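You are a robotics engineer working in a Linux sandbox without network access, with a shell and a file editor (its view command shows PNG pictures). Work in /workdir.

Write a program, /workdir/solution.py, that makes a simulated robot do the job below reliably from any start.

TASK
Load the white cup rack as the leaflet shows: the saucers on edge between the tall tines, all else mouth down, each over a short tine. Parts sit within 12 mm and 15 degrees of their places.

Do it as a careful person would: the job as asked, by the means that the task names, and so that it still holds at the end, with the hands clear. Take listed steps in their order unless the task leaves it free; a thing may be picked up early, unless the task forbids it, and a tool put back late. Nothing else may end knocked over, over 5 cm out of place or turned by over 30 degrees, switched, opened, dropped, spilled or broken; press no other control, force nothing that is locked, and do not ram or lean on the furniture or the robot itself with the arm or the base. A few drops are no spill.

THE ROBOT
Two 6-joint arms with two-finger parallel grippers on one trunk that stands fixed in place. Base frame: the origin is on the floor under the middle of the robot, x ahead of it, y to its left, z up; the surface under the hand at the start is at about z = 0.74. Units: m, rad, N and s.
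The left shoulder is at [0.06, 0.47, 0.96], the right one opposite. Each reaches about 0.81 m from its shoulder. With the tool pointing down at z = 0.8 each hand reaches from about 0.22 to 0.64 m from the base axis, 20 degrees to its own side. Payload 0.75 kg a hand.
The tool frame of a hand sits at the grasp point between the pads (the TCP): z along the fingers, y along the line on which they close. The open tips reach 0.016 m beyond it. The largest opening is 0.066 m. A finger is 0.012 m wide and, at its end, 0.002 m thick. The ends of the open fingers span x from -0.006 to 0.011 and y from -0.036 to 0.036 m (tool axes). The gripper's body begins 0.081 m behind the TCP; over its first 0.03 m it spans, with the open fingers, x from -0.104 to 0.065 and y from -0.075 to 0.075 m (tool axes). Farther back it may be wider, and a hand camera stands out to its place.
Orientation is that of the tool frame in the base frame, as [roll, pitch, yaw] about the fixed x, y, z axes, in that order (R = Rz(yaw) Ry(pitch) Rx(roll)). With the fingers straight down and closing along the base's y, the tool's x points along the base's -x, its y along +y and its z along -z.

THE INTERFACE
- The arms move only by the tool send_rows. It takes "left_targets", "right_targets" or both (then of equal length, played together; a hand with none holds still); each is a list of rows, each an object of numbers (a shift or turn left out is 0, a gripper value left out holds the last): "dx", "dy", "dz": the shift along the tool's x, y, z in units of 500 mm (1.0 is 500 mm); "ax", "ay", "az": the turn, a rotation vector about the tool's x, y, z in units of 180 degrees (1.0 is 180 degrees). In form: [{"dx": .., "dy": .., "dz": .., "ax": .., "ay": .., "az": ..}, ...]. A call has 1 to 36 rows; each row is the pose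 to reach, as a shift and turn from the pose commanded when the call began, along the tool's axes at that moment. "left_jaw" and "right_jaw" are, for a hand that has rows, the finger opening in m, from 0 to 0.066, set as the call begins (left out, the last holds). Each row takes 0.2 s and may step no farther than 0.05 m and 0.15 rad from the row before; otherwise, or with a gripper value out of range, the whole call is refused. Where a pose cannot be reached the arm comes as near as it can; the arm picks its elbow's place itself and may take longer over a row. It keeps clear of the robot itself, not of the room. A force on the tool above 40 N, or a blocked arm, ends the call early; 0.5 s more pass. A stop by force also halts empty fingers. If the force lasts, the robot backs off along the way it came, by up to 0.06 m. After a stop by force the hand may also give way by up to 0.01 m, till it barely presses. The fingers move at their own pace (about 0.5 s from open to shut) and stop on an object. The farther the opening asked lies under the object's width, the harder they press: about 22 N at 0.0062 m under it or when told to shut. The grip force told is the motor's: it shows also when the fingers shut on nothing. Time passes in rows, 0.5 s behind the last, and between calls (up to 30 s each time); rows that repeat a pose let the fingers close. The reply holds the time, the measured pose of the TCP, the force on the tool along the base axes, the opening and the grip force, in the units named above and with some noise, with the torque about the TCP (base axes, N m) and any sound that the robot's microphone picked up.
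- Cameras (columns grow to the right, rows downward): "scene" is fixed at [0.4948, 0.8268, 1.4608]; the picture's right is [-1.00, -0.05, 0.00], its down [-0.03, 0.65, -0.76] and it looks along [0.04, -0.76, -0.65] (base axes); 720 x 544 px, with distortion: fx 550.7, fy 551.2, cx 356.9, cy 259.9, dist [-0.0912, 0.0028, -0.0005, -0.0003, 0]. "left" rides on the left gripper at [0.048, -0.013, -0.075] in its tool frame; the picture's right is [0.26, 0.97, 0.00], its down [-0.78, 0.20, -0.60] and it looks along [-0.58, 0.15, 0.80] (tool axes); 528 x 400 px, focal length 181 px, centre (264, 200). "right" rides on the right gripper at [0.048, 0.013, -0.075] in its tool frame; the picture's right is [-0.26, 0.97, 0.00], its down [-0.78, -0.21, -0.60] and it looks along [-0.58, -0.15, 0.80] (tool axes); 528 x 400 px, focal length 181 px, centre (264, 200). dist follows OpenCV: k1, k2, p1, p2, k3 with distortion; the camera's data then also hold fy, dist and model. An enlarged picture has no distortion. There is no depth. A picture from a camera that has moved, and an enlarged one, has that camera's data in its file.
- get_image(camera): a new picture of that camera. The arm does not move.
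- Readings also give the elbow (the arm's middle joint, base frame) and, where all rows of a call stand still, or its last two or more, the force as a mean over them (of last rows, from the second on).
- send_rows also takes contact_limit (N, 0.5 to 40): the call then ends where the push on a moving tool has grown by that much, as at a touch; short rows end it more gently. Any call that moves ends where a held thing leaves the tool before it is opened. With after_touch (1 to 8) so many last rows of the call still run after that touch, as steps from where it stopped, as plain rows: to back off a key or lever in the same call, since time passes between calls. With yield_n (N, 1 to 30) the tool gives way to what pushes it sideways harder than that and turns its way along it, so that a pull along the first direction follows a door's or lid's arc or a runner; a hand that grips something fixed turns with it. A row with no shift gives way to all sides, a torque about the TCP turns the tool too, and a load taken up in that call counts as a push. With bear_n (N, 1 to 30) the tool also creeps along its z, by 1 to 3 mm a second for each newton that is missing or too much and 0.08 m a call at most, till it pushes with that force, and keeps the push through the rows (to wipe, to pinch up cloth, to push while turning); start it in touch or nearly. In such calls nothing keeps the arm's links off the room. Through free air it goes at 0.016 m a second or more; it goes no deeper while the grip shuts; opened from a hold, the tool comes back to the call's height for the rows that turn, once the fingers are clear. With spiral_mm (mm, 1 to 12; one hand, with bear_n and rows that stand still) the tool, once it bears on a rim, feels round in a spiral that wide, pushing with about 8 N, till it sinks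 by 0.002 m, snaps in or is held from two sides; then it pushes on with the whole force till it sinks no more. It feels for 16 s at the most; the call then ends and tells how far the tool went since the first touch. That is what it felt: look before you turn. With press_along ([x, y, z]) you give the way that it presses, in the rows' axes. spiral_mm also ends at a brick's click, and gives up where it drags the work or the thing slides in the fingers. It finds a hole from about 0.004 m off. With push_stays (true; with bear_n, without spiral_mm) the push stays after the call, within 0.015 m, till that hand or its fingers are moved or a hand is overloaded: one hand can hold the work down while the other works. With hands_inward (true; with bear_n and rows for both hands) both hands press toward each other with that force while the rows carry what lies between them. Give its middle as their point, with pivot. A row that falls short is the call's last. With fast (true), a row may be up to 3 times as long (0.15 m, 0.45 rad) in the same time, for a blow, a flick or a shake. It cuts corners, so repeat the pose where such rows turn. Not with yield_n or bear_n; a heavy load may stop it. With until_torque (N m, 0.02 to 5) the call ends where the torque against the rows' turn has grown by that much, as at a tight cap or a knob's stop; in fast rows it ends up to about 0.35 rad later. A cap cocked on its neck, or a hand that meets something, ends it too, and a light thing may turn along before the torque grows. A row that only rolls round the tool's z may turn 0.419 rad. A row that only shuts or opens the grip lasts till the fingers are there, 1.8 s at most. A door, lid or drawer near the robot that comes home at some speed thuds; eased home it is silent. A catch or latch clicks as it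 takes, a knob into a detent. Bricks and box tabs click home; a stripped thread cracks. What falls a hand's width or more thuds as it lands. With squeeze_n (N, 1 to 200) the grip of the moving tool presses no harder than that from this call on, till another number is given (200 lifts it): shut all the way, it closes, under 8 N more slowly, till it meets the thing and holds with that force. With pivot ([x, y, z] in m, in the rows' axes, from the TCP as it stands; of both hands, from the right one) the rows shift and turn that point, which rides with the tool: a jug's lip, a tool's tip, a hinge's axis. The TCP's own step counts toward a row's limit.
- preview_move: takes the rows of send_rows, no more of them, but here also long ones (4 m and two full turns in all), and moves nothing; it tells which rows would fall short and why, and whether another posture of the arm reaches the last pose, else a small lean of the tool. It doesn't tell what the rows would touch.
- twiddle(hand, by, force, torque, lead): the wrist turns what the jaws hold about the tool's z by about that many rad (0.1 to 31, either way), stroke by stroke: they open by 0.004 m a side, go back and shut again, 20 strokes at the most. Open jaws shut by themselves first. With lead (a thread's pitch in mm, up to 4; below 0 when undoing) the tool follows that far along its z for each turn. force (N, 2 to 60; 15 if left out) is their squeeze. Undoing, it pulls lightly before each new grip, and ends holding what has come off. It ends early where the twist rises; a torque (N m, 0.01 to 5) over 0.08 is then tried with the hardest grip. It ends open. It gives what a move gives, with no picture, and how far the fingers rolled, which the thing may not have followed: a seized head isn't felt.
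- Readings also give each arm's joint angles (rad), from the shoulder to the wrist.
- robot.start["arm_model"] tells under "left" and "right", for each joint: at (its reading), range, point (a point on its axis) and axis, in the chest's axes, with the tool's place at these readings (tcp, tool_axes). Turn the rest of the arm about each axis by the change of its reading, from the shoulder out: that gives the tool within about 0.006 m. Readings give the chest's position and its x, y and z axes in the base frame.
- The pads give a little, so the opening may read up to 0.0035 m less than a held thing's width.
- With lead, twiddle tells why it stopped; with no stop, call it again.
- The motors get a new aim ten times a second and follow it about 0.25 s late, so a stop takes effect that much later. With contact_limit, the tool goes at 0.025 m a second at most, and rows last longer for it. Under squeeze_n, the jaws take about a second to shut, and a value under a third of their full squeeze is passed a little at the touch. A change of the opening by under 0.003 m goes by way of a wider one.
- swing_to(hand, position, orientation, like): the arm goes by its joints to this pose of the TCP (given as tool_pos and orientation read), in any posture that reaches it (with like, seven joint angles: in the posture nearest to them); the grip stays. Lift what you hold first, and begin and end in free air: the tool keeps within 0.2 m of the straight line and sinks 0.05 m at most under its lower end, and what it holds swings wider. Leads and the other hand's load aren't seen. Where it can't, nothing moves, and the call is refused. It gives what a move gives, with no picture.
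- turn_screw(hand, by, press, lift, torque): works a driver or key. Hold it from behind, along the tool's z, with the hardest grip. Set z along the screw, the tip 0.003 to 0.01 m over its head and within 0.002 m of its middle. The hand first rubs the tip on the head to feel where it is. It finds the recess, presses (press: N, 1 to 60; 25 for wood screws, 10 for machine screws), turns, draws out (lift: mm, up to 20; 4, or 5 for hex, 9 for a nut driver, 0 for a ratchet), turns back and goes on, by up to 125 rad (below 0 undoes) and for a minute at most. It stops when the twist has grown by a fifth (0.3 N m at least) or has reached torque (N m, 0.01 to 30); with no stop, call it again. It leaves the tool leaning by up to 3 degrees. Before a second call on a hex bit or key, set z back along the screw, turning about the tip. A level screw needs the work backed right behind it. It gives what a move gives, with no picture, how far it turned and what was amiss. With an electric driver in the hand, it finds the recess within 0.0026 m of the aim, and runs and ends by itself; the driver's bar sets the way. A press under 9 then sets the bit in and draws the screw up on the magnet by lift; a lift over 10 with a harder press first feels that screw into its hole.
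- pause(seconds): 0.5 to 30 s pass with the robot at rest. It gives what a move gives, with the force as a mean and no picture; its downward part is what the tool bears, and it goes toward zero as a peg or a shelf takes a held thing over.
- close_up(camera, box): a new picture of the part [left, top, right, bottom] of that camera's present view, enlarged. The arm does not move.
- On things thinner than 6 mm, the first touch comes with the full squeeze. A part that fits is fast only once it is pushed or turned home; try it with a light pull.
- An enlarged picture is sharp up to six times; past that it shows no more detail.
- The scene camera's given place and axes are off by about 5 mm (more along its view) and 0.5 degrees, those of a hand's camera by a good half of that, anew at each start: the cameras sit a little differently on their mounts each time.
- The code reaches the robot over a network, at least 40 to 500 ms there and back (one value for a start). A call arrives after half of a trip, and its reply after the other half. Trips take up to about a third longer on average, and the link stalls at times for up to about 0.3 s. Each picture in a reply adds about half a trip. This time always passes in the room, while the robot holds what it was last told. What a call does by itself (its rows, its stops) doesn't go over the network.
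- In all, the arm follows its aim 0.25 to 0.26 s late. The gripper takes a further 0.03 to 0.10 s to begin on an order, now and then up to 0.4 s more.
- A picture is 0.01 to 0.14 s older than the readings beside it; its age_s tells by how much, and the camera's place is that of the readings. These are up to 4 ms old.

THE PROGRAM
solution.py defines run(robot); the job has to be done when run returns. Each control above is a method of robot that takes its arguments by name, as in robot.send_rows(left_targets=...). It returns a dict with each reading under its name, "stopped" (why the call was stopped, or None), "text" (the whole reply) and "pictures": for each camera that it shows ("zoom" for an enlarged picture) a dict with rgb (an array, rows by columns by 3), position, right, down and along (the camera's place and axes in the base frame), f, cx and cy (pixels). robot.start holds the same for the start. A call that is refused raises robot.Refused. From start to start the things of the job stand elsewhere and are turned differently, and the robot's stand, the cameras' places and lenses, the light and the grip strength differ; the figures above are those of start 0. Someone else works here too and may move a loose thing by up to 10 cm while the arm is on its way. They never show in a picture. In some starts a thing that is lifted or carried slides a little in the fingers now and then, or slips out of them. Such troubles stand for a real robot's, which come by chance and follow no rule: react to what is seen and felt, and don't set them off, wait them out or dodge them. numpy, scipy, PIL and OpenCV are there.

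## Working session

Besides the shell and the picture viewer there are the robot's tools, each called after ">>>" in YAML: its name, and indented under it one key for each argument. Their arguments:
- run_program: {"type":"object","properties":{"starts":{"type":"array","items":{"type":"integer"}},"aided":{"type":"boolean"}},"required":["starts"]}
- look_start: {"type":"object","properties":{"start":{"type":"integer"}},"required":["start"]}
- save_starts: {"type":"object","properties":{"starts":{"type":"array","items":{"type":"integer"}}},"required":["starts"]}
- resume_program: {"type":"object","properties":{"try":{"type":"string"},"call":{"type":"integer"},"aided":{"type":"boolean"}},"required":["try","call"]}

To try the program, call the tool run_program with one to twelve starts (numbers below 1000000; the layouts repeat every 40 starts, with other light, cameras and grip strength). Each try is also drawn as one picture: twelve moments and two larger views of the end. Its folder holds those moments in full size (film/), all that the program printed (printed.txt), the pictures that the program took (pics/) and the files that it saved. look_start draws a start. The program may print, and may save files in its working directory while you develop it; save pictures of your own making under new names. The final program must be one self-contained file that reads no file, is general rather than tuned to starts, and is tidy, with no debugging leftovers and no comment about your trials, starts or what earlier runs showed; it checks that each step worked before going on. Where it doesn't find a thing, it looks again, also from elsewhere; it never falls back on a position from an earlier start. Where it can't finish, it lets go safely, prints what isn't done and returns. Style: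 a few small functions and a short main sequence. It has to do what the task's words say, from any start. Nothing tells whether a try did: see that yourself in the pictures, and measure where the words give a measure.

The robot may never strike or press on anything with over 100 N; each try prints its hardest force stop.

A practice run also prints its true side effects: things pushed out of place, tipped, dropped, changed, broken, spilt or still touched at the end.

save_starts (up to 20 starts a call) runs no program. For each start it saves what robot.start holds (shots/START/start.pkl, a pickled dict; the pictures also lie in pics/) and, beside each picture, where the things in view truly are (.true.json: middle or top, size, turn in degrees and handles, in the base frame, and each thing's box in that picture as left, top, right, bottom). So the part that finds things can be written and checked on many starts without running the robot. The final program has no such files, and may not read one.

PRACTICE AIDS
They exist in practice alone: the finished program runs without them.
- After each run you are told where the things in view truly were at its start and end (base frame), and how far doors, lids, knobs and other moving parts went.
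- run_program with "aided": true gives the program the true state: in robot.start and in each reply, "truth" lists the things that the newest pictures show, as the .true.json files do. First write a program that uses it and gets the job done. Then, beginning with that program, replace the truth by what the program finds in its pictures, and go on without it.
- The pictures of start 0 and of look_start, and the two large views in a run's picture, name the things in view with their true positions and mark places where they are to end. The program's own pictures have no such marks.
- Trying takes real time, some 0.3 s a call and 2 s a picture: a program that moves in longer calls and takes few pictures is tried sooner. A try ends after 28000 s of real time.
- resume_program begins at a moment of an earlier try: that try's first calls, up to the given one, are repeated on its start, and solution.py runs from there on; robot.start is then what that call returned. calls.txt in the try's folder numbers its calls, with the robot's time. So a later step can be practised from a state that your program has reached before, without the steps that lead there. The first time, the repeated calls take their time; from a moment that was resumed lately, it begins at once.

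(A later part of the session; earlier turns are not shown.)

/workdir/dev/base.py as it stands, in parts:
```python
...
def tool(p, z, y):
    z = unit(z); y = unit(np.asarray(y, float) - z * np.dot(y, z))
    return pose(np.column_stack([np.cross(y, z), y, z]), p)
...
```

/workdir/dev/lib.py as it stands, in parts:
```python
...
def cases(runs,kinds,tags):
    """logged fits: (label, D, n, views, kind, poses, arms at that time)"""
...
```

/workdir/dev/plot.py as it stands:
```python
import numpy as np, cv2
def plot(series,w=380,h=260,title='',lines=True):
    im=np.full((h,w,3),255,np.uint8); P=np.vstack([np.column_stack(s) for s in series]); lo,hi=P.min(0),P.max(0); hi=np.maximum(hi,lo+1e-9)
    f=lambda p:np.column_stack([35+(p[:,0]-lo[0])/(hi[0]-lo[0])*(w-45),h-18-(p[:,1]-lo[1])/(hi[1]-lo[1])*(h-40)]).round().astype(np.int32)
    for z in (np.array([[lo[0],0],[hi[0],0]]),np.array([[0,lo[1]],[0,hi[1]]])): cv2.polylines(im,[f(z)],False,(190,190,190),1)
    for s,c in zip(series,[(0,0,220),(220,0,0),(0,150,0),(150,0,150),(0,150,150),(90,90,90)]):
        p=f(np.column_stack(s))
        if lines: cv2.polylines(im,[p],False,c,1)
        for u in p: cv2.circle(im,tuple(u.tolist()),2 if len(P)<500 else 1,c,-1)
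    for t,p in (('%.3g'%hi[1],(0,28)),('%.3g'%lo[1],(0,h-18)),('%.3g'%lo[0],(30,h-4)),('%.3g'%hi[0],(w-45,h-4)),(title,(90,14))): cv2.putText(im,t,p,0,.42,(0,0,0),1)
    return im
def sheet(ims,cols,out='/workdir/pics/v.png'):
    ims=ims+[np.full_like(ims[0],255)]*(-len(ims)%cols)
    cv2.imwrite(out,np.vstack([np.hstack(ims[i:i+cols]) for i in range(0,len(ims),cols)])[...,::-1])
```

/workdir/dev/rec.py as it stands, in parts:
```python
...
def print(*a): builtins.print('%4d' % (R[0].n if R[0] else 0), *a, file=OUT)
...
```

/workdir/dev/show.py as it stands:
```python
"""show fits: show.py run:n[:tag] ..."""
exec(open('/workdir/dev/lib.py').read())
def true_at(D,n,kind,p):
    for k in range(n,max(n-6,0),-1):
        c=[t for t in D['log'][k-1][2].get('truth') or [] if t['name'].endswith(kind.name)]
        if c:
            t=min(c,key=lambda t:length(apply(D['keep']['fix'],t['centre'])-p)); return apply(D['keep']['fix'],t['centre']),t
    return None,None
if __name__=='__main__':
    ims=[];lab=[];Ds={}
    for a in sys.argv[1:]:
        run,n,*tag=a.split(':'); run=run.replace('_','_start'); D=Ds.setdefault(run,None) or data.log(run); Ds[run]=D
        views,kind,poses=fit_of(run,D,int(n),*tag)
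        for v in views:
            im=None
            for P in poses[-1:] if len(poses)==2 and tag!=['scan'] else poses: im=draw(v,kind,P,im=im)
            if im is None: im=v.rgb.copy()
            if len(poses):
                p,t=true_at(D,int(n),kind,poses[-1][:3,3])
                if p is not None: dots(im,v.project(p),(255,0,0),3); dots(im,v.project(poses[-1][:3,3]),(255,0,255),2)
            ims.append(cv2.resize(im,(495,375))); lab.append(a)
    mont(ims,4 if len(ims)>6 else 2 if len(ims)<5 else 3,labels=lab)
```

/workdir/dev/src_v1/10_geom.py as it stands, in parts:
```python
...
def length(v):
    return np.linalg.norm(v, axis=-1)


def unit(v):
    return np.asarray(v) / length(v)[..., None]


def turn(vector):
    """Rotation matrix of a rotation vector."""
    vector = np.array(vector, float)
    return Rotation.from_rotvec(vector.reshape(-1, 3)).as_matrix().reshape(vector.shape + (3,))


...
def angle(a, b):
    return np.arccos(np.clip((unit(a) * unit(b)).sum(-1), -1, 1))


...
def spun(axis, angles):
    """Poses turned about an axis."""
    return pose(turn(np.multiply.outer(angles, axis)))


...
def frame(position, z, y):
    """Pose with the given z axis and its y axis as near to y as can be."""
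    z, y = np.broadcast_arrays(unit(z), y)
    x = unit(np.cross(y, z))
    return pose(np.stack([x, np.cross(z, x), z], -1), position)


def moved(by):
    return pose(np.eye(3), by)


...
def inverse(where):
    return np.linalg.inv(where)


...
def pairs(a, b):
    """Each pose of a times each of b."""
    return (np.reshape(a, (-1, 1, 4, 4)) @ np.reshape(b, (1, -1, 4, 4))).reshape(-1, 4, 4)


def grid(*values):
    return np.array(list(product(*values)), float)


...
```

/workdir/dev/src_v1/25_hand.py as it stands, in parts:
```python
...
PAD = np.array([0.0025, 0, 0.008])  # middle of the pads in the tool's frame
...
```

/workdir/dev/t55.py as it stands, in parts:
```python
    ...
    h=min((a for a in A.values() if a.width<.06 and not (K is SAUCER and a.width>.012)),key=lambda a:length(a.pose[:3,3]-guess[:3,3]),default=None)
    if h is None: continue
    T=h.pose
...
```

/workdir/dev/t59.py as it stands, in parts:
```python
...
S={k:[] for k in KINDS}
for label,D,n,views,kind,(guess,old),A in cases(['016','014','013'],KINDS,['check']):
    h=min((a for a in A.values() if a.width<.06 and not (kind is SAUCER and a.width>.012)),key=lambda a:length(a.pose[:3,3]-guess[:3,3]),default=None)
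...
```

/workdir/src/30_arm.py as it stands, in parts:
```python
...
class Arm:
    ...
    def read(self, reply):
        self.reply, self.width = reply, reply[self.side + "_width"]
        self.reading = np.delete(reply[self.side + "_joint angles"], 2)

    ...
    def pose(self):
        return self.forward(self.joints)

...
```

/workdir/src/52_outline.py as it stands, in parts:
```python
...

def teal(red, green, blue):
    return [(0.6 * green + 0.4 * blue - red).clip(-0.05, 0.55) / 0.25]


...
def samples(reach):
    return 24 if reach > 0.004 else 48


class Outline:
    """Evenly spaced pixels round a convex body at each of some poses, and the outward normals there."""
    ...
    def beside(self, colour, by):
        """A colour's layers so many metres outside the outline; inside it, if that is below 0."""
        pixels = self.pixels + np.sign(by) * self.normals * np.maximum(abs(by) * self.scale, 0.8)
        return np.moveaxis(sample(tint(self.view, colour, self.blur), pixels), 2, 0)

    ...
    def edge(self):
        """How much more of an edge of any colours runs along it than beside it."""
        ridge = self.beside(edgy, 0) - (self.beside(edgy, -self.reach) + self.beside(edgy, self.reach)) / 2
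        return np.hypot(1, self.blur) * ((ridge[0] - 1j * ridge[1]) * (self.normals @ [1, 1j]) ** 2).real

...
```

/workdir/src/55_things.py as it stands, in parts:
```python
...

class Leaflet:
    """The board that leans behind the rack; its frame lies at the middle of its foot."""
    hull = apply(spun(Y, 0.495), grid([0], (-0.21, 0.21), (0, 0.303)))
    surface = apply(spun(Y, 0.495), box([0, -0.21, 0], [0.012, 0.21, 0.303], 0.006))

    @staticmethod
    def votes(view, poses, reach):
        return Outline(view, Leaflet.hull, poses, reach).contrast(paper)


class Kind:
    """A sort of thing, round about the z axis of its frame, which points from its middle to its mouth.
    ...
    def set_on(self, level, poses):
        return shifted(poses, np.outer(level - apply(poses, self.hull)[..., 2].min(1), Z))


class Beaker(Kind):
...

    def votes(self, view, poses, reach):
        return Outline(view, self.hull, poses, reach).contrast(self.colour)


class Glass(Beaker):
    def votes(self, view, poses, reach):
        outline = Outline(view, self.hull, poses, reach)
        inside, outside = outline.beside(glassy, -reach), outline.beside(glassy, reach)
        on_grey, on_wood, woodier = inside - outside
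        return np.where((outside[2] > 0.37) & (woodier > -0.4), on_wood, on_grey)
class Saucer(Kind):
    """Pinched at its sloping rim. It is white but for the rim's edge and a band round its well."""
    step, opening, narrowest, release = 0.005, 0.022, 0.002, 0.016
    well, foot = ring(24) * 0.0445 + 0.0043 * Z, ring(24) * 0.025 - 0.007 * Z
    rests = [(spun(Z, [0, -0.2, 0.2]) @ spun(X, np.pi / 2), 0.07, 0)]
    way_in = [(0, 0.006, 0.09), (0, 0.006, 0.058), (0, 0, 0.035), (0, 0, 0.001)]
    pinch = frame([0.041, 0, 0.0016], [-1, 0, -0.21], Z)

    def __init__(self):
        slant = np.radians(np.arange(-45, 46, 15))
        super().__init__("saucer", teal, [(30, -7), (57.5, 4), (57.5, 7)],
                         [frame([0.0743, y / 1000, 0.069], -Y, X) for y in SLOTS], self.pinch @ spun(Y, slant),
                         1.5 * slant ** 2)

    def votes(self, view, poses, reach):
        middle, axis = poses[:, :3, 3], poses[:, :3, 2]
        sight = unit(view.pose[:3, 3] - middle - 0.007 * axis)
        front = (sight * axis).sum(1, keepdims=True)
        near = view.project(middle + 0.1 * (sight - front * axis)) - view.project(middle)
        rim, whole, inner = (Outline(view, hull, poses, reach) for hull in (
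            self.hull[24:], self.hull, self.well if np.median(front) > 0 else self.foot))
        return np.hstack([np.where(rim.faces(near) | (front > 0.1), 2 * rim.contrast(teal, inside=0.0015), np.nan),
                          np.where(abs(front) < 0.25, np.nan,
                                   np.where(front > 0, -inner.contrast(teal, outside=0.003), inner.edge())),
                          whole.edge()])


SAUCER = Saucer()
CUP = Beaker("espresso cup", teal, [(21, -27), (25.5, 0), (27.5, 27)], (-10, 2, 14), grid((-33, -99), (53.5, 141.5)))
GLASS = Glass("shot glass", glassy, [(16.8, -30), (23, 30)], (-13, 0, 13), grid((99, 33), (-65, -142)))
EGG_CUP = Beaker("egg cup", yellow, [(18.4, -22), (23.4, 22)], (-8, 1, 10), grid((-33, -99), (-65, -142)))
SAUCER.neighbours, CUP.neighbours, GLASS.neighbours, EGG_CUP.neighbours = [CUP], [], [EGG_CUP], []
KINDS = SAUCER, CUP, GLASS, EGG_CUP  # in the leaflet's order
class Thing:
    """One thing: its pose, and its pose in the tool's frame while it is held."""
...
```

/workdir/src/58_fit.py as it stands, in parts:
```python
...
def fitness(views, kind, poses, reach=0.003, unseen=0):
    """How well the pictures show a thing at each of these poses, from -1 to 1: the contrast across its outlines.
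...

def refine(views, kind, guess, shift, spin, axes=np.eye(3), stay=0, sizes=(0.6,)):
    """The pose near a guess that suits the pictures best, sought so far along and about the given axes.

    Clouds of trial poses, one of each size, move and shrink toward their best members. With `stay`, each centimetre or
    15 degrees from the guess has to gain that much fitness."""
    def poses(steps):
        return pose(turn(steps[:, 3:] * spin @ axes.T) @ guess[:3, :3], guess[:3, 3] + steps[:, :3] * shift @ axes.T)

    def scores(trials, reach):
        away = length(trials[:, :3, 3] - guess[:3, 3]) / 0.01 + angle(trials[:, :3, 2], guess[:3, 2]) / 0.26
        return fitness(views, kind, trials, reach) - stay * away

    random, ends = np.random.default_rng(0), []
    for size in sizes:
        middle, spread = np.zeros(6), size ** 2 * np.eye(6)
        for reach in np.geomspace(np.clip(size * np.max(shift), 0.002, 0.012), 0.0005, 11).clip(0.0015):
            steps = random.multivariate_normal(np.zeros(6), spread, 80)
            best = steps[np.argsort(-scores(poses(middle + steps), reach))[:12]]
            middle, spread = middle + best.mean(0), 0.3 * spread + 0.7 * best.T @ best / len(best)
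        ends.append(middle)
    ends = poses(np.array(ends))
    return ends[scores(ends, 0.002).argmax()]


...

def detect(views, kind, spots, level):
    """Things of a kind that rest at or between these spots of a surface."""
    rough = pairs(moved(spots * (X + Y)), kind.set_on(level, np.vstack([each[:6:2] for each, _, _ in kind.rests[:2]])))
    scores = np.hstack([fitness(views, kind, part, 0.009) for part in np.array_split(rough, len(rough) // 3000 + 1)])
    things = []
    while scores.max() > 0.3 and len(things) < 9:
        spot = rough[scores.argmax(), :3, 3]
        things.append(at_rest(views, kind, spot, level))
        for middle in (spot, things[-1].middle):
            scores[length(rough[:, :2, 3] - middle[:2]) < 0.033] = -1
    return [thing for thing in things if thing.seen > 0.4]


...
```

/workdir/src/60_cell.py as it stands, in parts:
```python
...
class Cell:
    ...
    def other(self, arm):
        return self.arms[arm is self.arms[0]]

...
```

View /workdir/pics/v.png

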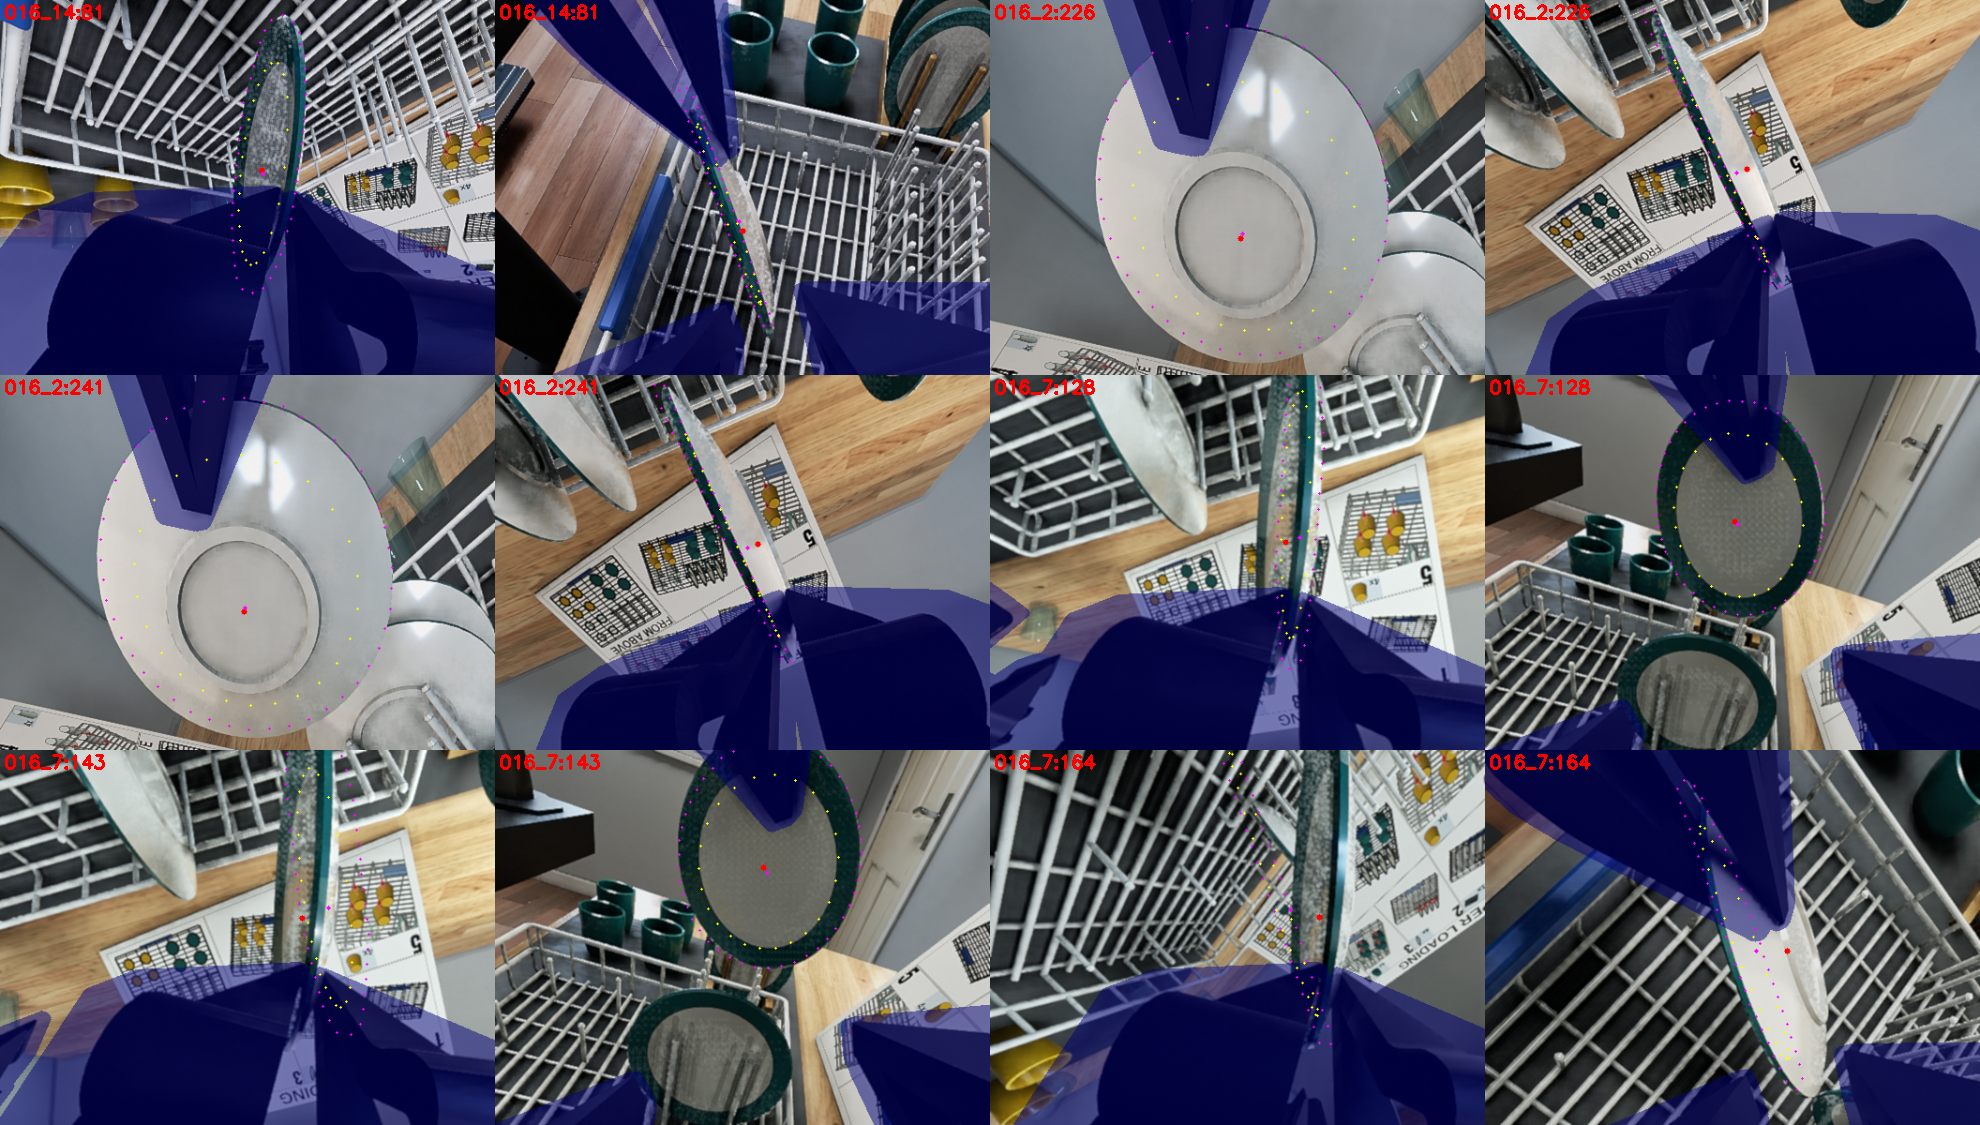

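```bash
cd /workdir; export OMP_NUM_THREADS=1 OPENBLAS_NUM_THREADS=1; sed -i "s/\['016','014','013'\]/['016']/" dev/t59.py; python3 dev/t59.py && cp pics/v.png pics/v1.png && python3 dev/show.py 016_1:452:scan 016_1:459 016_5:652:scan 016_5:656 016_33:676 2>&1 | tail -1; grep -h "scan glass\|refined.*est 84\|refined.*est 8" runs/016_start{1,5,33}/out.txt | awk '$1>430' | sed 's/  */ /g' | cut -c1-170
```

```text
espresso cup 55 w-dia [-1.8 -0.9  1.2  3.9  4.5] y [-2.4 -0.9  0.2  2.1  2.8] true y [-3.2 -1.1  0.2  1.4  2.7] askew [-5.6 -2.5 -0.   3.6  6.3] off [2.2 3.8 5.7]
shot glass 51 w-dia [-1.5 -1.  -0.3  0.4  0.7] y [-3.3 -1.8  0.2  1.4  1.8] true y [-2.7 -1.1  0.2  2.2  3.3] askew [-3.4 -1.6  0.1  3.   6.1] off [2.3 3.6 5.4]
egg cup 19 w-dia [-1.8 -1.3 -0.2  1.   1.2] y [-2.3 -1.5 -0.3  1.2  1.9] true y [-1.6 -1.1  0.1  2.2  2.7] askew [-6.2 -1.6 -0.   3.9  7.1] off [2.  4.4 4.7]
IndexError: list index out of range
 446 scan glass [ 272. -288. 20.] 0.69 t0; glass [ 137. -247. 28.] 0.48 t0; glass [ 69. -513. 8.] 0.62 t84; glass [ 175. -434. 28.] 0.70 t0;
 451 scan glass [ 272. -288. 20.] 0.69 t0; glass [ 137. -247. 28.] 0.48 t0; glass [ 175. -434. 28.] 0.70 t0; glass [ 69. -513. 11.] 0.64 t84;
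 456 refined [-1.1 -4.1 0. 0. 0. 0.8] fit 0.58 true-est [0.5 7.8 0.7] tilt true 84 est 84 yaw 13
 459 refined [-0.7 0.2 0. -0. 0. -0.8] fit 0.54 true-est [1.1 7.6 0.7] tilt true 84 est 84 yaw 13
 495 scan glass [ 175. -435. 28.] 0.67 t0; glass [ 271. -288. 20.] 0.69 t0; glass [ 138. -248. 28.] 0.59 t0;
 499 scan glass [ 271. -288. 20.] 0.69 t0; glass [ 138. -248. 28.] 0.59 t0; glass [ 174. -434. 26.] 0.78 t0;
 563 scan glass [ 271. -288. 20.] 0.69 t0; glass [ 137. -247. 29.] 0.69 t0;
 624 scan glass [ 271. -288. 21.] 0.79 t0;
 463 scan glass [ 160. -339. 30.] 0.64 t0; glass [ 24. -432. 31.] 0.68 t0; glass [-184. -497. 11.] 0.52 t84; glass [ 184. -510. 18.] 0.59 t84;
 467 scan glass [ 160. -339. 30.] 0.64 t0; glass [ 24. -432. 31.] 0.68 t0; glass [ 184. -510. 18.] 0.59 t84; glass [-184. -496. 10.] 0.79 t84;
 472 refined [-0. 2.2 0. 0. 0. -0.1] fit 0.81 true-est [ 0.6 -2.1 1.7] tilt true 84 est 84 yaw 165
 527 scan glass [ 160. -339. 30.] 0.64 t0; glass [ 184. -510. 18.] 0.59 t84; glass [ 25. -430. 29.] 0.75 t0;
 604 scan glass [ 184. -510. 18.] 0.59 t84; glass [ 160. -338. 29.] 0.75 t0;
 652 scan glass [ 186. -511. 14.] 0.58 t84;
 656 refined [-1.2 -0.8 0. 0. -0. 1.8] fit 0.54 true-est [ 0.4 3.5 -2. ] tilt true 84 est 84 yaw 18
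 468 scan glass [ 65. -234. 29.] 0.55 t0; glass [-131. -480. 21.] 0.57 t0; glass [ 249. -377. 13.] 0.60 t84; glass [ 111. -431. 31.] 0.66 t0;
 472 scan glass [ 65. -234. 29.] 0.55 t0; glass [ 249. -377. 13.] 0.60 t84; glass [ 111. -431. 31.] 0.66 t0; glass [-132. -480. 22.] 0.77 t0;
 533 scan glass [ 65. -234. 29.] 0.55 t0; glass [ 249. -377. 13.] 0.60 t84; glass [ 111. -429. 31.] 0.70 t0;
 621 scan glass [ 249. -377. 13.] 0.60 t84; glass [ 65. -233. 32.] 0.72 t0;
 667 scan glass [ 250. -376. 14.] 0.62 t84;
 672 refined [-1.9 0.5 0. 0. 0. 4. ] fit 0.49 true-est [-1.2 2.4 -1.9] tilt true 84 est 84 yaw 80
```

```bash
cd /workdir; export OMP_NUM_THREADS=1 OPENBLAS_NUM_THREADS=1; python3 dev/show.py 016_1:451:scan 016_1:456 016_1:459 016_5:652:scan 016_5:656 016_33:667:scan 016_33:672 016_5:472
```

```text
(no output)
```

View /workdir/pics/v.png

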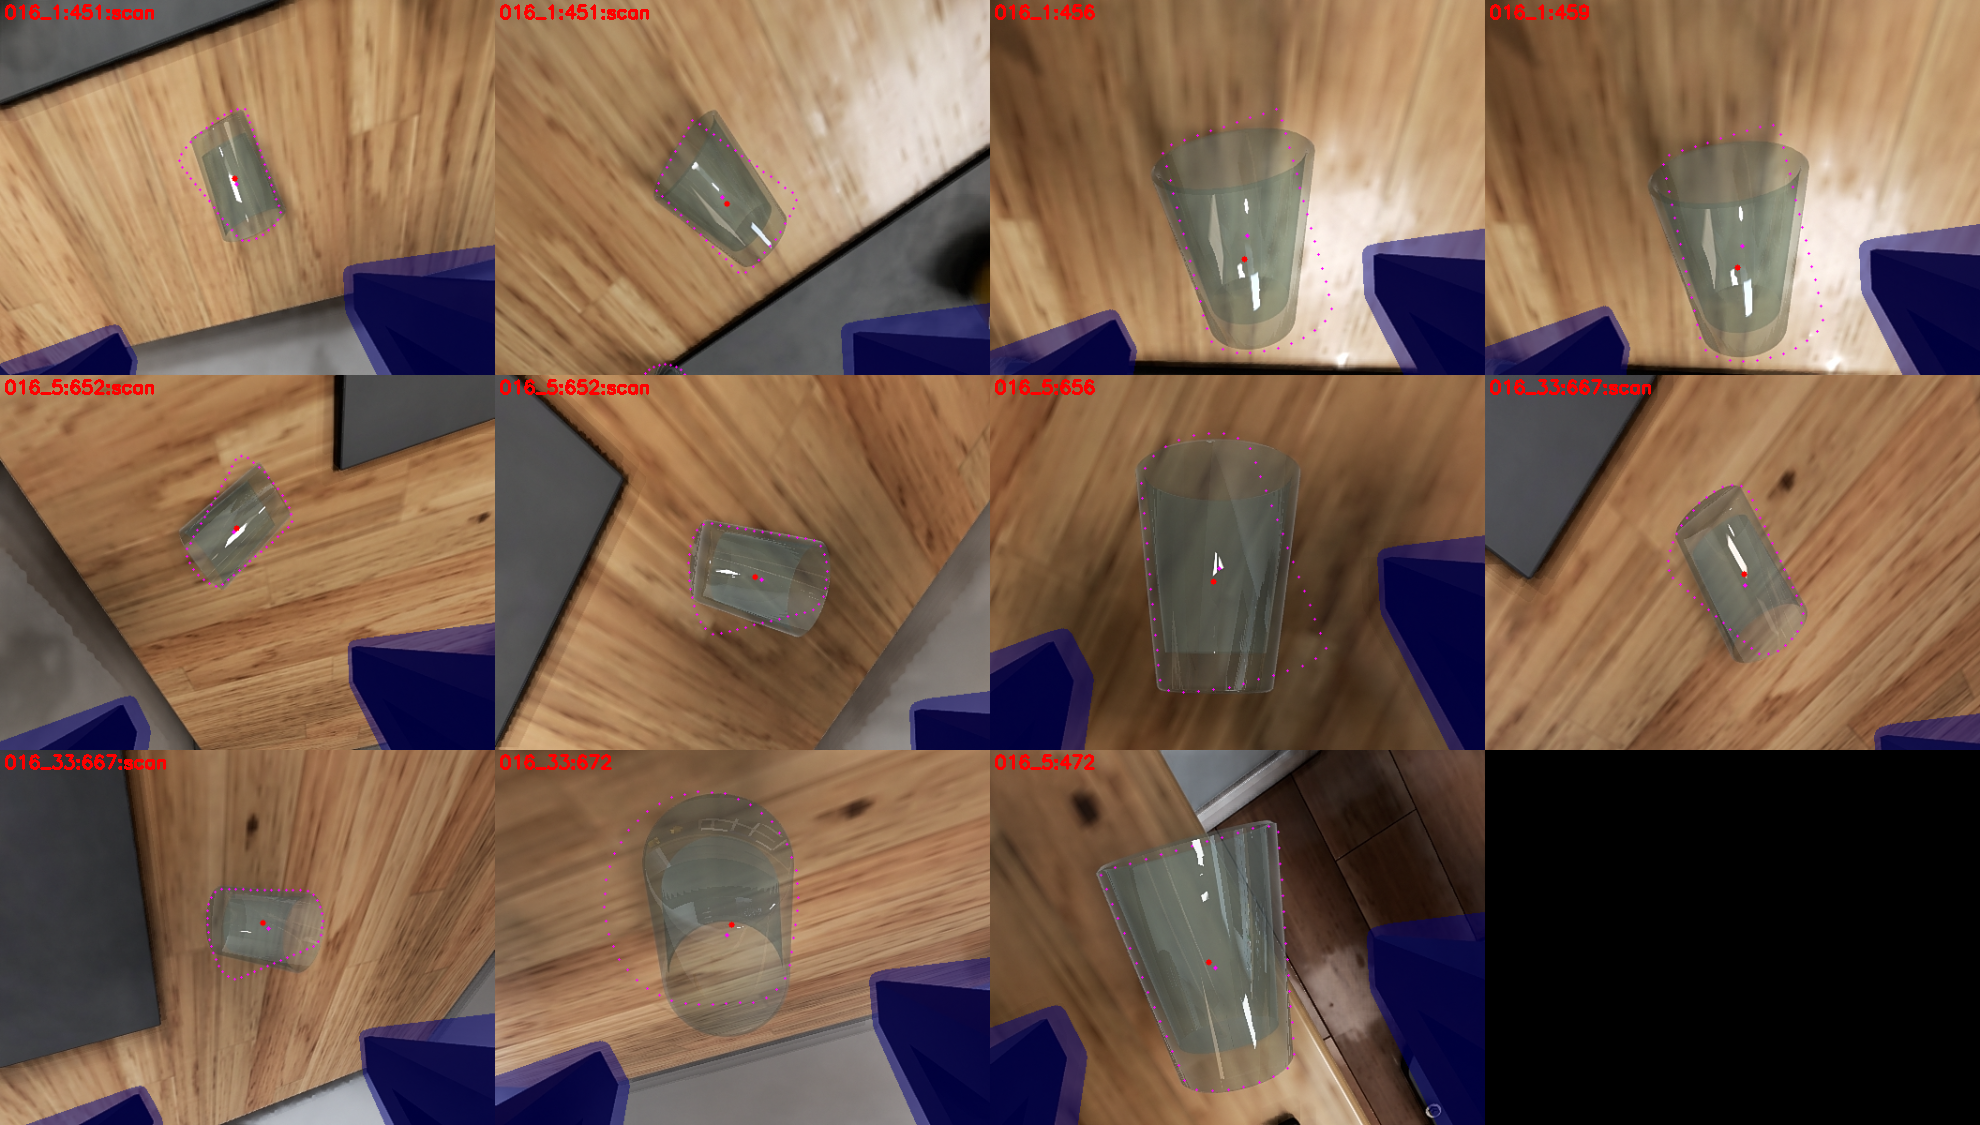

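View /workdir/pics/v1.png

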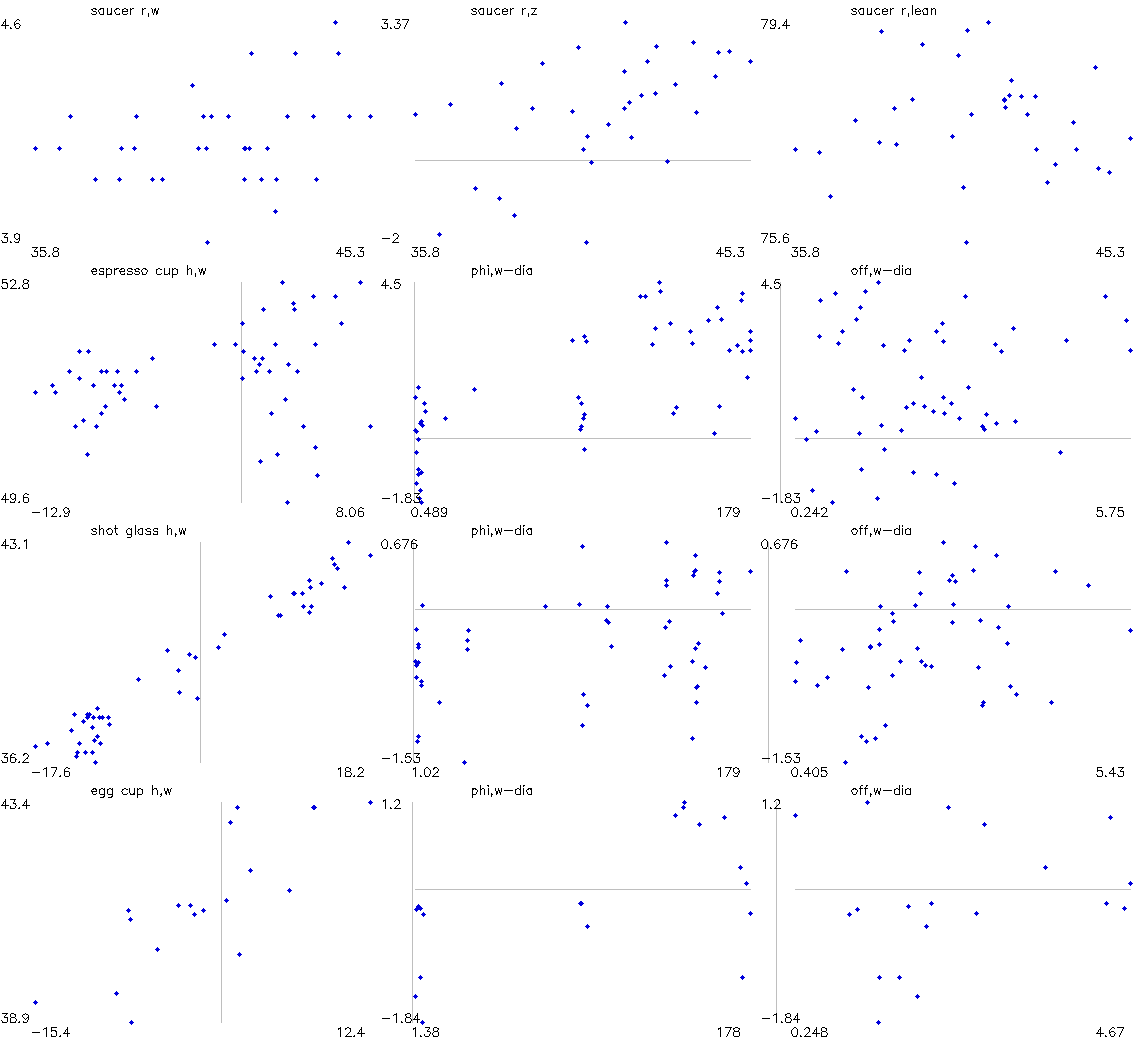

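```bash
cd /workdir; export OMP_NUM_THREADS=1 OPENBLAS_NUM_THREADS=1
python3 - <<'E'
p='src/55_things.py'; s=open(p).read()
s=s.replace('''    def votes(self, view, poses, reach):
        return Outline(view, self.hull, poses, reach).contrast(self.colour)


class Glass(Beaker):
    def votes(self, view, poses, reach):
        outline = Outline(view, self.hull, poses, reach)
        inside, outside = outline.beside(glassy, -reach), outline.beside(glassy, reach)
''','''    def contrast(self, outline):
        return outline.contrast(self.colour)

    def votes(self, view, poses, reach):
        outline = Outline(view, self.hull, poses, reach)
        return np.hstack([self.contrast(outline)] + ([outline.edge()] if reach <= FINE else []))

    @staticmethod
    def seated(grips):
        """Poses in the tool's frame as the fingers set them: in their middle and square to them."""
        return frame(grips[..., :3, 3] * (X + Z), grips[..., :3, 2] * (X + Z), grips[..., :3, 1])


class Glass(Beaker):
    def contrast(self, outline):
        inside, outside = outline.beside(glassy, -outline.reach), outline.beside(glassy, outline.reach)
''')
s=s.replace('''                          whole.edge()])
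''','''                          whole.edge()])

    @staticmethod
    def seated(grips):
        """Poses in the tool's frame as the fingers set them: the rim's slope flat between the pads."""
        inward, up = (grips[..., :3, 3] - PAD) * (X + Z), np.sign(grips[..., 1:2, 2]) * Y
        return frame(PAD + inward + 0.0068 * up, up + SLOPE * unit(inward), grips[..., :3, 1])
''')
s=s.replace("pinch = frame([0.041, 0, 0.0016], [-1, 0, -0.21], Z)","pinch = frame([0.041, 0, 0.0016], [-1, 0, -SLOPE], Z)")
s=s.replace('''class Leaflet:''','''SLOPE = 0.215  # of a saucer's rim


class Leaflet:''')
open(p,'w').write(s)
p='src/52_outline.py'; s=open(p).read()
s=s.replace('''def teal(''','''FINE = 0.004  # a search that reaches no farther from an outline looks at it closely


def teal(''',1).replace("24 if reach > 0.004 else 48","24 if reach > FINE else 48")
open(p,'w').write(s)
p='src/58_fit.py'; s=open(p).read()
a=s.index('def refine'); b=s.index('def detect')
s=s[:a]+'''def apart(poses, other):
    """How far poses of a round thing are from another one; a centimetre or 15 degrees count as 1."""
    return length(poses[..., :3, 3] - other[:3, 3]) / 0.01 + angle(poses[..., :3, 2], other[:3, 2]) / 0.26


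def refine(views, kind, guess, shift, spin, axes=np.eye(3), stay=0):
    """The pose near a guess that suits the pictures best, sought so far along and about the given axes.

    A cloud of trial poses moves and shrinks toward its best members. Each step `apart` has to gain `stay`."""
    def poses(steps):
        return pose(turn(steps[:, 3:] * spin @ axes.T) @ guess[:3, :3], guess[:3, 3] + steps[:, :3] * shift @ axes.T)

    random, middle, spread = np.random.default_rng(0), np.zeros((1, 6)), 0.4 * np.eye(6)
    for reach in np.geomspace(np.clip(0.6 * np.max(shift), 0.003, 0.012), 0.0007, 10).clip(0.0015):
        steps = random.multivariate_normal(np.zeros(6), spread, 80)
        trials = poses(middle + steps)
        best = steps[np.argsort(stay * apart(trials, guess) - fitness(views, kind, trials, reach))[:12]]
        middle, spread = middle + best.mean(0), 0.3 * spread + 0.7 * best.T @ best / len(best)
    return poses(middle)[0]


def peaks(poses, scores, count, gap):
    """The best of some poses, no two of them nearer to each other than a gap."""
    for _ in range(count):
        best = poses[scores.argmax()]
        scores = np.where(apart(poses, best) < gap, -9, scores)
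        yield best


def in_hand(views, kind, tool, grip):
    """The pose of a thing in a tool's fingers; it may have slid and swung since it sat as `grip` tells."""
    slides, swings = grid(*[np.linspace(-0.016, 0.016, 9)] * 2) @ [X, Z], spun(Y, np.linspace(-0.6, 0.6, 11))
    guess, rough = tool @ kind.seated(grip), tool @ kind.seated(pairs(moved(PAD + slides), swings @ moved(-PAD) @ grip))
    starts = [guess, *peaks(rough, fitness(views, kind, rough, FINE) - 0.02 * apart(rough, guess), 3, 1)]
    ends = np.array([refine(views, kind, start, [0.004, 0.002, 0.004], [0.03, 0.08, 0.03], tool[:3, :3], 0.02)
                     for start in starts])
    return ends[np.argmax(fitness(views, kind, ends, 0.002) - 0.02 * apart(ends, guess))]


def at_rest(views, kind, spot, level):
    """The thing that stands or lies at a spot, in the way that suits the pictures best."""
    near, poses = moved(spot * (X + Y) + grid(*[np.linspace(-1, 1, 5) * kind.step] * 2, [0])), []
    for guesses, spin, _ in kind.rests:
        rough = pairs(near, kind.set_on(level, guesses))
        best = rough[fitness(views, kind, rough, 0.006).argmax()]
        poses.append(refine(views, kind, best, [0.007, 0.007, 0.004], spin))
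    seen = fitness(views, kind, poses)
    best = np.argmax(seen + [likely for _, _, likely in kind.rests])
    return Thing(kind, poses[best], seen[best])


'''+s[b:]
open(p,'w').write(s)
E
sed -i 's/^    P=refine(views,kind,guess.*/    P=in_hand(views,kind,T,inverse(T)@guess)/' dev/t55.py
cat > /tmp/a.py <<'E'
exec(open('/workdir/dev/lib.py').read())
g=inverse(SAUCER.grips[6]); print(g, SAUCER.seated(g)-g)
E
python3 /tmp/a.py; python3 dev/t55.py 0 016 > /tmp/o0 & python3 dev/t55.py 2 016 >/tmp/o2; wait; cat /tmp/o0 /tmp/o2
```

```text
[[-0.     -1.     -0.      0.0025]
 [-0.2102  0.      0.9777  0.0071]
 [-0.9777 -0.     -0.2102  0.0484]
 [ 0.      0.      0.      1.    ]] [[ 0.      0.      0.      0.    ]
 [ 0.4204  0.      0.     -0.0003]
 [-0.      0.      0.4204  0.    ]
 [ 0.      0.      0.      0.    ]]
016_0:79 left w4.3 new [-0.8  0.5 -0.8] old [-2.3 -2.9 -2.6] tilt -14 fit 0.46
016_0:115 left w4.1 new [ 0.3 -3.5  0.9] old [-1.7 -1.2 -1.8] tilt -22 fit 0.33
016_0:149 left w4.2 new [-0.4  4.4 -1.9] old [-0.5 -3.5 -2.6] tilt -11 fit 0.54
016_0:181 left w4.5 new [-3.7 -0.2 -7.4] old [-1.2 -1.5 -1.8] tilt -16 fit 0.41
016_1:80 left w4.6 new [-3.7  1.8 -6.7] old [-1.1  0.  -1.3] tilt -21 fit 0.40
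016_1:110 left w4.2 new [-0.4  1.1 -1.4] old [-0.3 -1.7 -1.2] tilt -13 fit 0.52
016_1:142 left w4.2 new [-0.2 -0.5 -7.9] old [ 0.4 -2.3 -1.6] tilt -18 fit 0.39
016_1:173 left w4.1 new [ 0.   0.9 -2.5] old [-0.1 -2.6  0. ] tilt -13 fit 0.49
016_14:81 left w4.2 new [-0.6 -4.4  6.4] old [ 0.5 -1.1  3.4] tilt -16 fit 0.18
016_14:95 right w4.1 new [-5.1  0.5 -4.4] old [-2.2  0.2 -2. ] tilt -26 fit 0.10
016_14:131 left w4.3 new [ -0.9  -4.6 -15.1] old [ 0.9 -1.1  0.3] tilt -22 fit 0.15
016_14:144 right w4.5 new [-3.  -2.  -0.1] old [-1.8 -0.5 -1.2] tilt -26 fit 0.09
016_14:183 left w4.2 new [-0.8 -5.2  2.8] old [ 0.6 -0.8  2.5] tilt -17 fit 0.18
016_14:195 right w4.4 new [-3.  -2.5  3.2] old [-3.4  1.   6. ] tilt -25 fit 0.09
016_14:214 right w4.2 new [-1.4 -5.1  0.8] old [-2.6  0.2  0.4] tilt -25 fit 0.08
016_2:78 left w4.4 new [-3.1 -1.9  2.8] old [-0.5 -0.8  1. ] tilt -16 fit 0.19
016_2:93 right w4.3 new [-1.   0.2 -0.4] old [ 2.  -0.6  1.3] tilt -25 fit 0.12
016_2:127 left w3.9 new [-8.6 -5.7 17.2] old [ 1.  -2.5  9.2] tilt -24 fit 0.11
016_2:139 right w4.1 new [-6.3 -0.1 -3. ] old [-1.7  0.3  0.3] tilt -23 fit 0.15
016_2:148 right w4.1 new [-1.1  1.5  0.2] old [-1.6  0.4  0.3] tilt -20 fit 0.15
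016_2:181 left w4.2 new [-1.5 -0.8 -1.1] old [ 0.2 -1.  -2.4] tilt -19 fit 0.11
016_2:194 right w3.8 new [-2.2 -1.  -3.4] old [4.2 2.5 5.3] tilt -24 fit 0.08
016_2:211 right w4.2 new [-1.1 -3.   4.7] old [-1.7  5.4  0.8] tilt -24 fit 0.07
016_2:226 right w3.8 new [0.1 0.6 0.8] old [-2.3  5.8  0.9] tilt -24 fit 0.08
016_2:241 right w4.1 new [-0.9 -0.8  0.5] old [-2.3  5.6  0.2] tilt -24 fit 0.11
016_24:86 left w4.3 new [ 7.8 -4.1 15.6] old [ 0.7 -1.6  0.6] tilt -19 fit 0.11
016_24:100 right w4.2 new [-6.2 -6.   0.8] old [-0.4 -4.5  0.8] tilt -23 fit 0.12
016_24:186 left w4.1 new [-6.1 -1.2 -8.9] old [-1.8 -2.5 -1.9] tilt -17 fit 0.36
016_24:224 left w4.3 new [-1.7  2.4 -1.8] old [-2.4 -2.2 -1.6] tilt -9 fit 0.56
016_33:78 left w4.2 new [ 1.1  2.  -0.5] old [ 0.2 -1.8 -2.4] tilt -16 fit 0.46
016_33:87 left w4.2 new [ 1.8  1.  -0.1] old [ 0.  -2.8 -2.4] tilt -14 fit 0.47
016_33:146 left w4.1 new [-2.3  0.1 -5.7] old [-0.  -1.8 -2. ] tilt -17 fit 0.39
016_33:175 left w4.0 new [ 1.8 -2.5  1.7] old [ 0.4 -0.9 -1.5] tilt -23 fit 0.32
016_33:206 left w4.1 new [ 1.5 -4.7  1.5] old [ 1.1 -1.1 -0.8] tilt -20 fit 0.35
016_5:77 left w4.3 new [-3.4  2.3 -3.7] old [-2.3 -2.1 -2. ] tilt -17 fit 0.50
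016_5:111 left w4.3 new [-2.5  1.6 -5.2] old [-1.8  0.  -1.3] tilt -18 fit 0.42
016_5:144 left w4.5 new [-3.1 -0.3 -7.9] old [-1.8  0.4 -1.8] tilt -22 fit 0.34
016_5:176 left w3.9 new [-2.5 -0.1 -7.1] old [-1.3  0.1 -1.2] tilt -22 fit 0.37
016_7:79 left w4.3 new [ -2.2  -2.1 -11.9] old [ 0.2 -0.7 -0.5] tilt -22 fit 0.19
016_7:91 right w4.3 new [-0.9  0.5 -3.7] old [1.2 1.1 2.5] tilt -24 fit 0.08
016_7:121 left w5.7 new [-18.4  -1.6 -18.5] old [12.3  4.1  6.4] tilt -8 fit 0.19
016_7:128 left w5.7 new [ 2.   1.  -3.9] old [ 1.5 11.   1. ] tilt -17 fit 0.30
016_7:143 left w5.7 new [-0.   1.  -4.1] old [ 0.8 12.7  1.8] tilt -10 fit 0.52
016_7:164 left w5.7 new [-4.9 -0.4 -1.6] old [ 8.2 12.9  7.8] tilt -22 fit 0.12
44 med [ -1.27  -0.34  -1.51 -20.18   0.19   5.19   2.81] p90 [ 6.2  4.7 11.  24.7  0.5 11.9  8.9] fit p5 0.08 cpu 0.9
016_0:585 left w37.5 new [-7.4 -0.9 -6.5] old [1.4 1.5 0.1] tilt 0 fit 0.42
016_0:620 right w41.9 new [ 4.9 -0.1 10.4] old [ 2.8  0.6 -0.7] tilt -3 fit 0.51
016_1:469 right w41.1 new [-20.2  -6.5   3.1] old [-17.6  -5.9   3.2] tilt -9 fit 0.38
016_33:682 right w36.8 new [ 4.2 -0.1 13.9] old [ 2.   0.1 -1. ] tilt 110 fit 0.31
016_33:696 left w43.5 new [ 1.1  2.1 -6.7] old [ 0.9 -2.9 -6.5] tilt 10 fit 0.25
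016_33:710 right w42.0 new [ 2.2 -3.1  6.2] old [-3.7  0.5 14.2] tilt -156 fit 0.37
016_33:717 right w42.0 new [ 3.5 -0.1 16. ] old [ 5.9 -1.8 13.7] tilt -149 fit 0.34
016_33:725 right w40.0 new [2.7 0.9 5.7] old [ 2.4 -0.1  5.6] tilt 2 fit 0.32
016_33:738 left w40.2 new [-0.2 -2.6 -4.8] old [-0.8 -3.2 -4.1] tilt 14 fit 0.42
016_33:751 right w42.4 new [0.8 0.1 4.7] old [1.7 0.7 3.9] tilt -168 fit 0.35
016_33:760 right w42.4 new [1.4 0.2 5. ] old [1.9 0.3 4.6] tilt -168 fit 0.35
016_5:667 right w37.3 new [ 7.8 -0.1 -2.7] old [ 7.4 -1.1 -3.9] tilt 127 fit 0.37
016_5:681 left w38.8 new [ 5.   0.4 -8.1] old [ 2.8  0.9 -8. ] tilt 14 fit 0.38
016_5:694 right w44.6 new [ 1.3 -4.5  4.3] old [-1.3  0.9 10.9] tilt -164 fit 0.31
016_5:701 right w44.6 new [-3.7 -5.5 17.3] old [ 0.6 -2.1 13.5] tilt -149 fit 0.36
016_5:717 right w42.4 new [  8.    0.7 -22.1] old [  4.7   6.5 -21.4] tilt -28 fit 0.18
016_5:731 right w41.7 new [ 9.4  0.5 -9. ] old [-7.8  8.2 -6.9] tilt 2 fit 0.38
67 med [ 0.13  0.16  0.41 -0.18  0.46  1.79  1.9 ] p90 [  4.5   2.2   7.3 116.7   0.5  10.5   9.5] fit p5 0.32 cpu 0.6
```

```bash
cd /workdir; export OMP_NUM_THREADS=1 OPENBLAS_NUM_THREADS=1; sed -i 's/up + SLOPE \* unit(inward)/up - SLOPE * unit(inward)/' src/55_things.py
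sed -i 's/^    if h is None: continue/    r,c=label.split(":")\n    if h is None or int(c)>={"016_33":670,"016_5":655,"016_7":120}.get(r,9999) or label=="016_1:469": continue/' dev/t55.py
(python3 dev/t55.py 0 016; python3 dev/t55.py 1 016) > /tmp/o0 & (python3 dev/t55.py 3 016; sleep 25; python3 dev/t55.py 2 016) >/tmp/o2; wait; cat /tmp/o0 /tmp/o2; python3 dev/t55.py 2 016_start0 > /dev/null
```

```text
016_14:81 left w4.2 new [-0.4 -0.7  5.2] old [ 0.5 -1.1  3.4] tilt -0 fit 0.42
016_14:131 left w4.3 new [ 3.2 -1.6 12.6] old [ 0.9 -1.1  0.3] tilt -0 fit 0.48
016_14:214 right w4.2 new [-2.3 -5.8  4.9] old [-2.6  0.2  0.4] tilt -1 fit 0.19
016_2:127 left w3.9 new [ 7.  -6.2 10.4] old [ 1.  -2.5  9.2] tilt -6 fit 0.14
016_2:139 right w4.1 new [-3.2 -1.4  3.3] old [-1.7  0.3  0.3] tilt -1 fit 0.31
016_7:79 left w4.3 new [ 0.2 -0.1 -6.1] old [ 0.2 -0.7 -0.5] tilt 1 fit 0.53
40 med [-0.4   0.25 -0.59 -0.1   0.52  1.75  2.71] p90 [2.3 1.6 5.  2.6 0.7 5.4 6.1] fit p5 0.30 cpu 0.8
016_0:357 right w51.1 new [6.2 0.  1.4] old [1.6 2.4 0.4] tilt 2 fit 0.48
016_5:354 left w51.7 new [-1.3 -3.5  5.9] old [-2.8 -3.3  3.1] tilt -4 fit 0.40
016_5:410 left w52.0 new [-2.1 -2.7  4.8] old [-2.2 -1.8  4.6] tilt 0 fit 0.38
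59 med [-0.22  0.   -0.59 -0.05  0.5   1.57  2.01] p90 [1.9 1.8 1.8 3.1 0.6 3.1 3.3] fit p5 0.38 cpu 0.5
016_1:779 left w43.0 new [-0.1 -0.2 -1.5] old [-0.6 -0.2 -1.3] tilt -6 fit 0.68
21 med [0.69 0.72 0.83 0.53 0.58 2.04 2.68] p90 [1.5 1.8 2.2 2.4 0.7 2.6 3.8] fit p5 0.44 cpu 0.5
016_0:585 left w37.5 new [-7.4 -0.9 -6.5] old [1.4 1.5 0.1] tilt 0 fit 0.42
016_0:620 right w41.9 new [ 4.9 -0.1 10.4] old [ 2.8  0.6 -0.7] tilt -3 fit 0.51
52 med [-0.09  0.2   0.26 -0.15  0.48  1.48  1.64] p90 [1.9 1.6 1.8 2.3 0.6 2.8 2.9] fit p5 0.40 cpu 0.6
```

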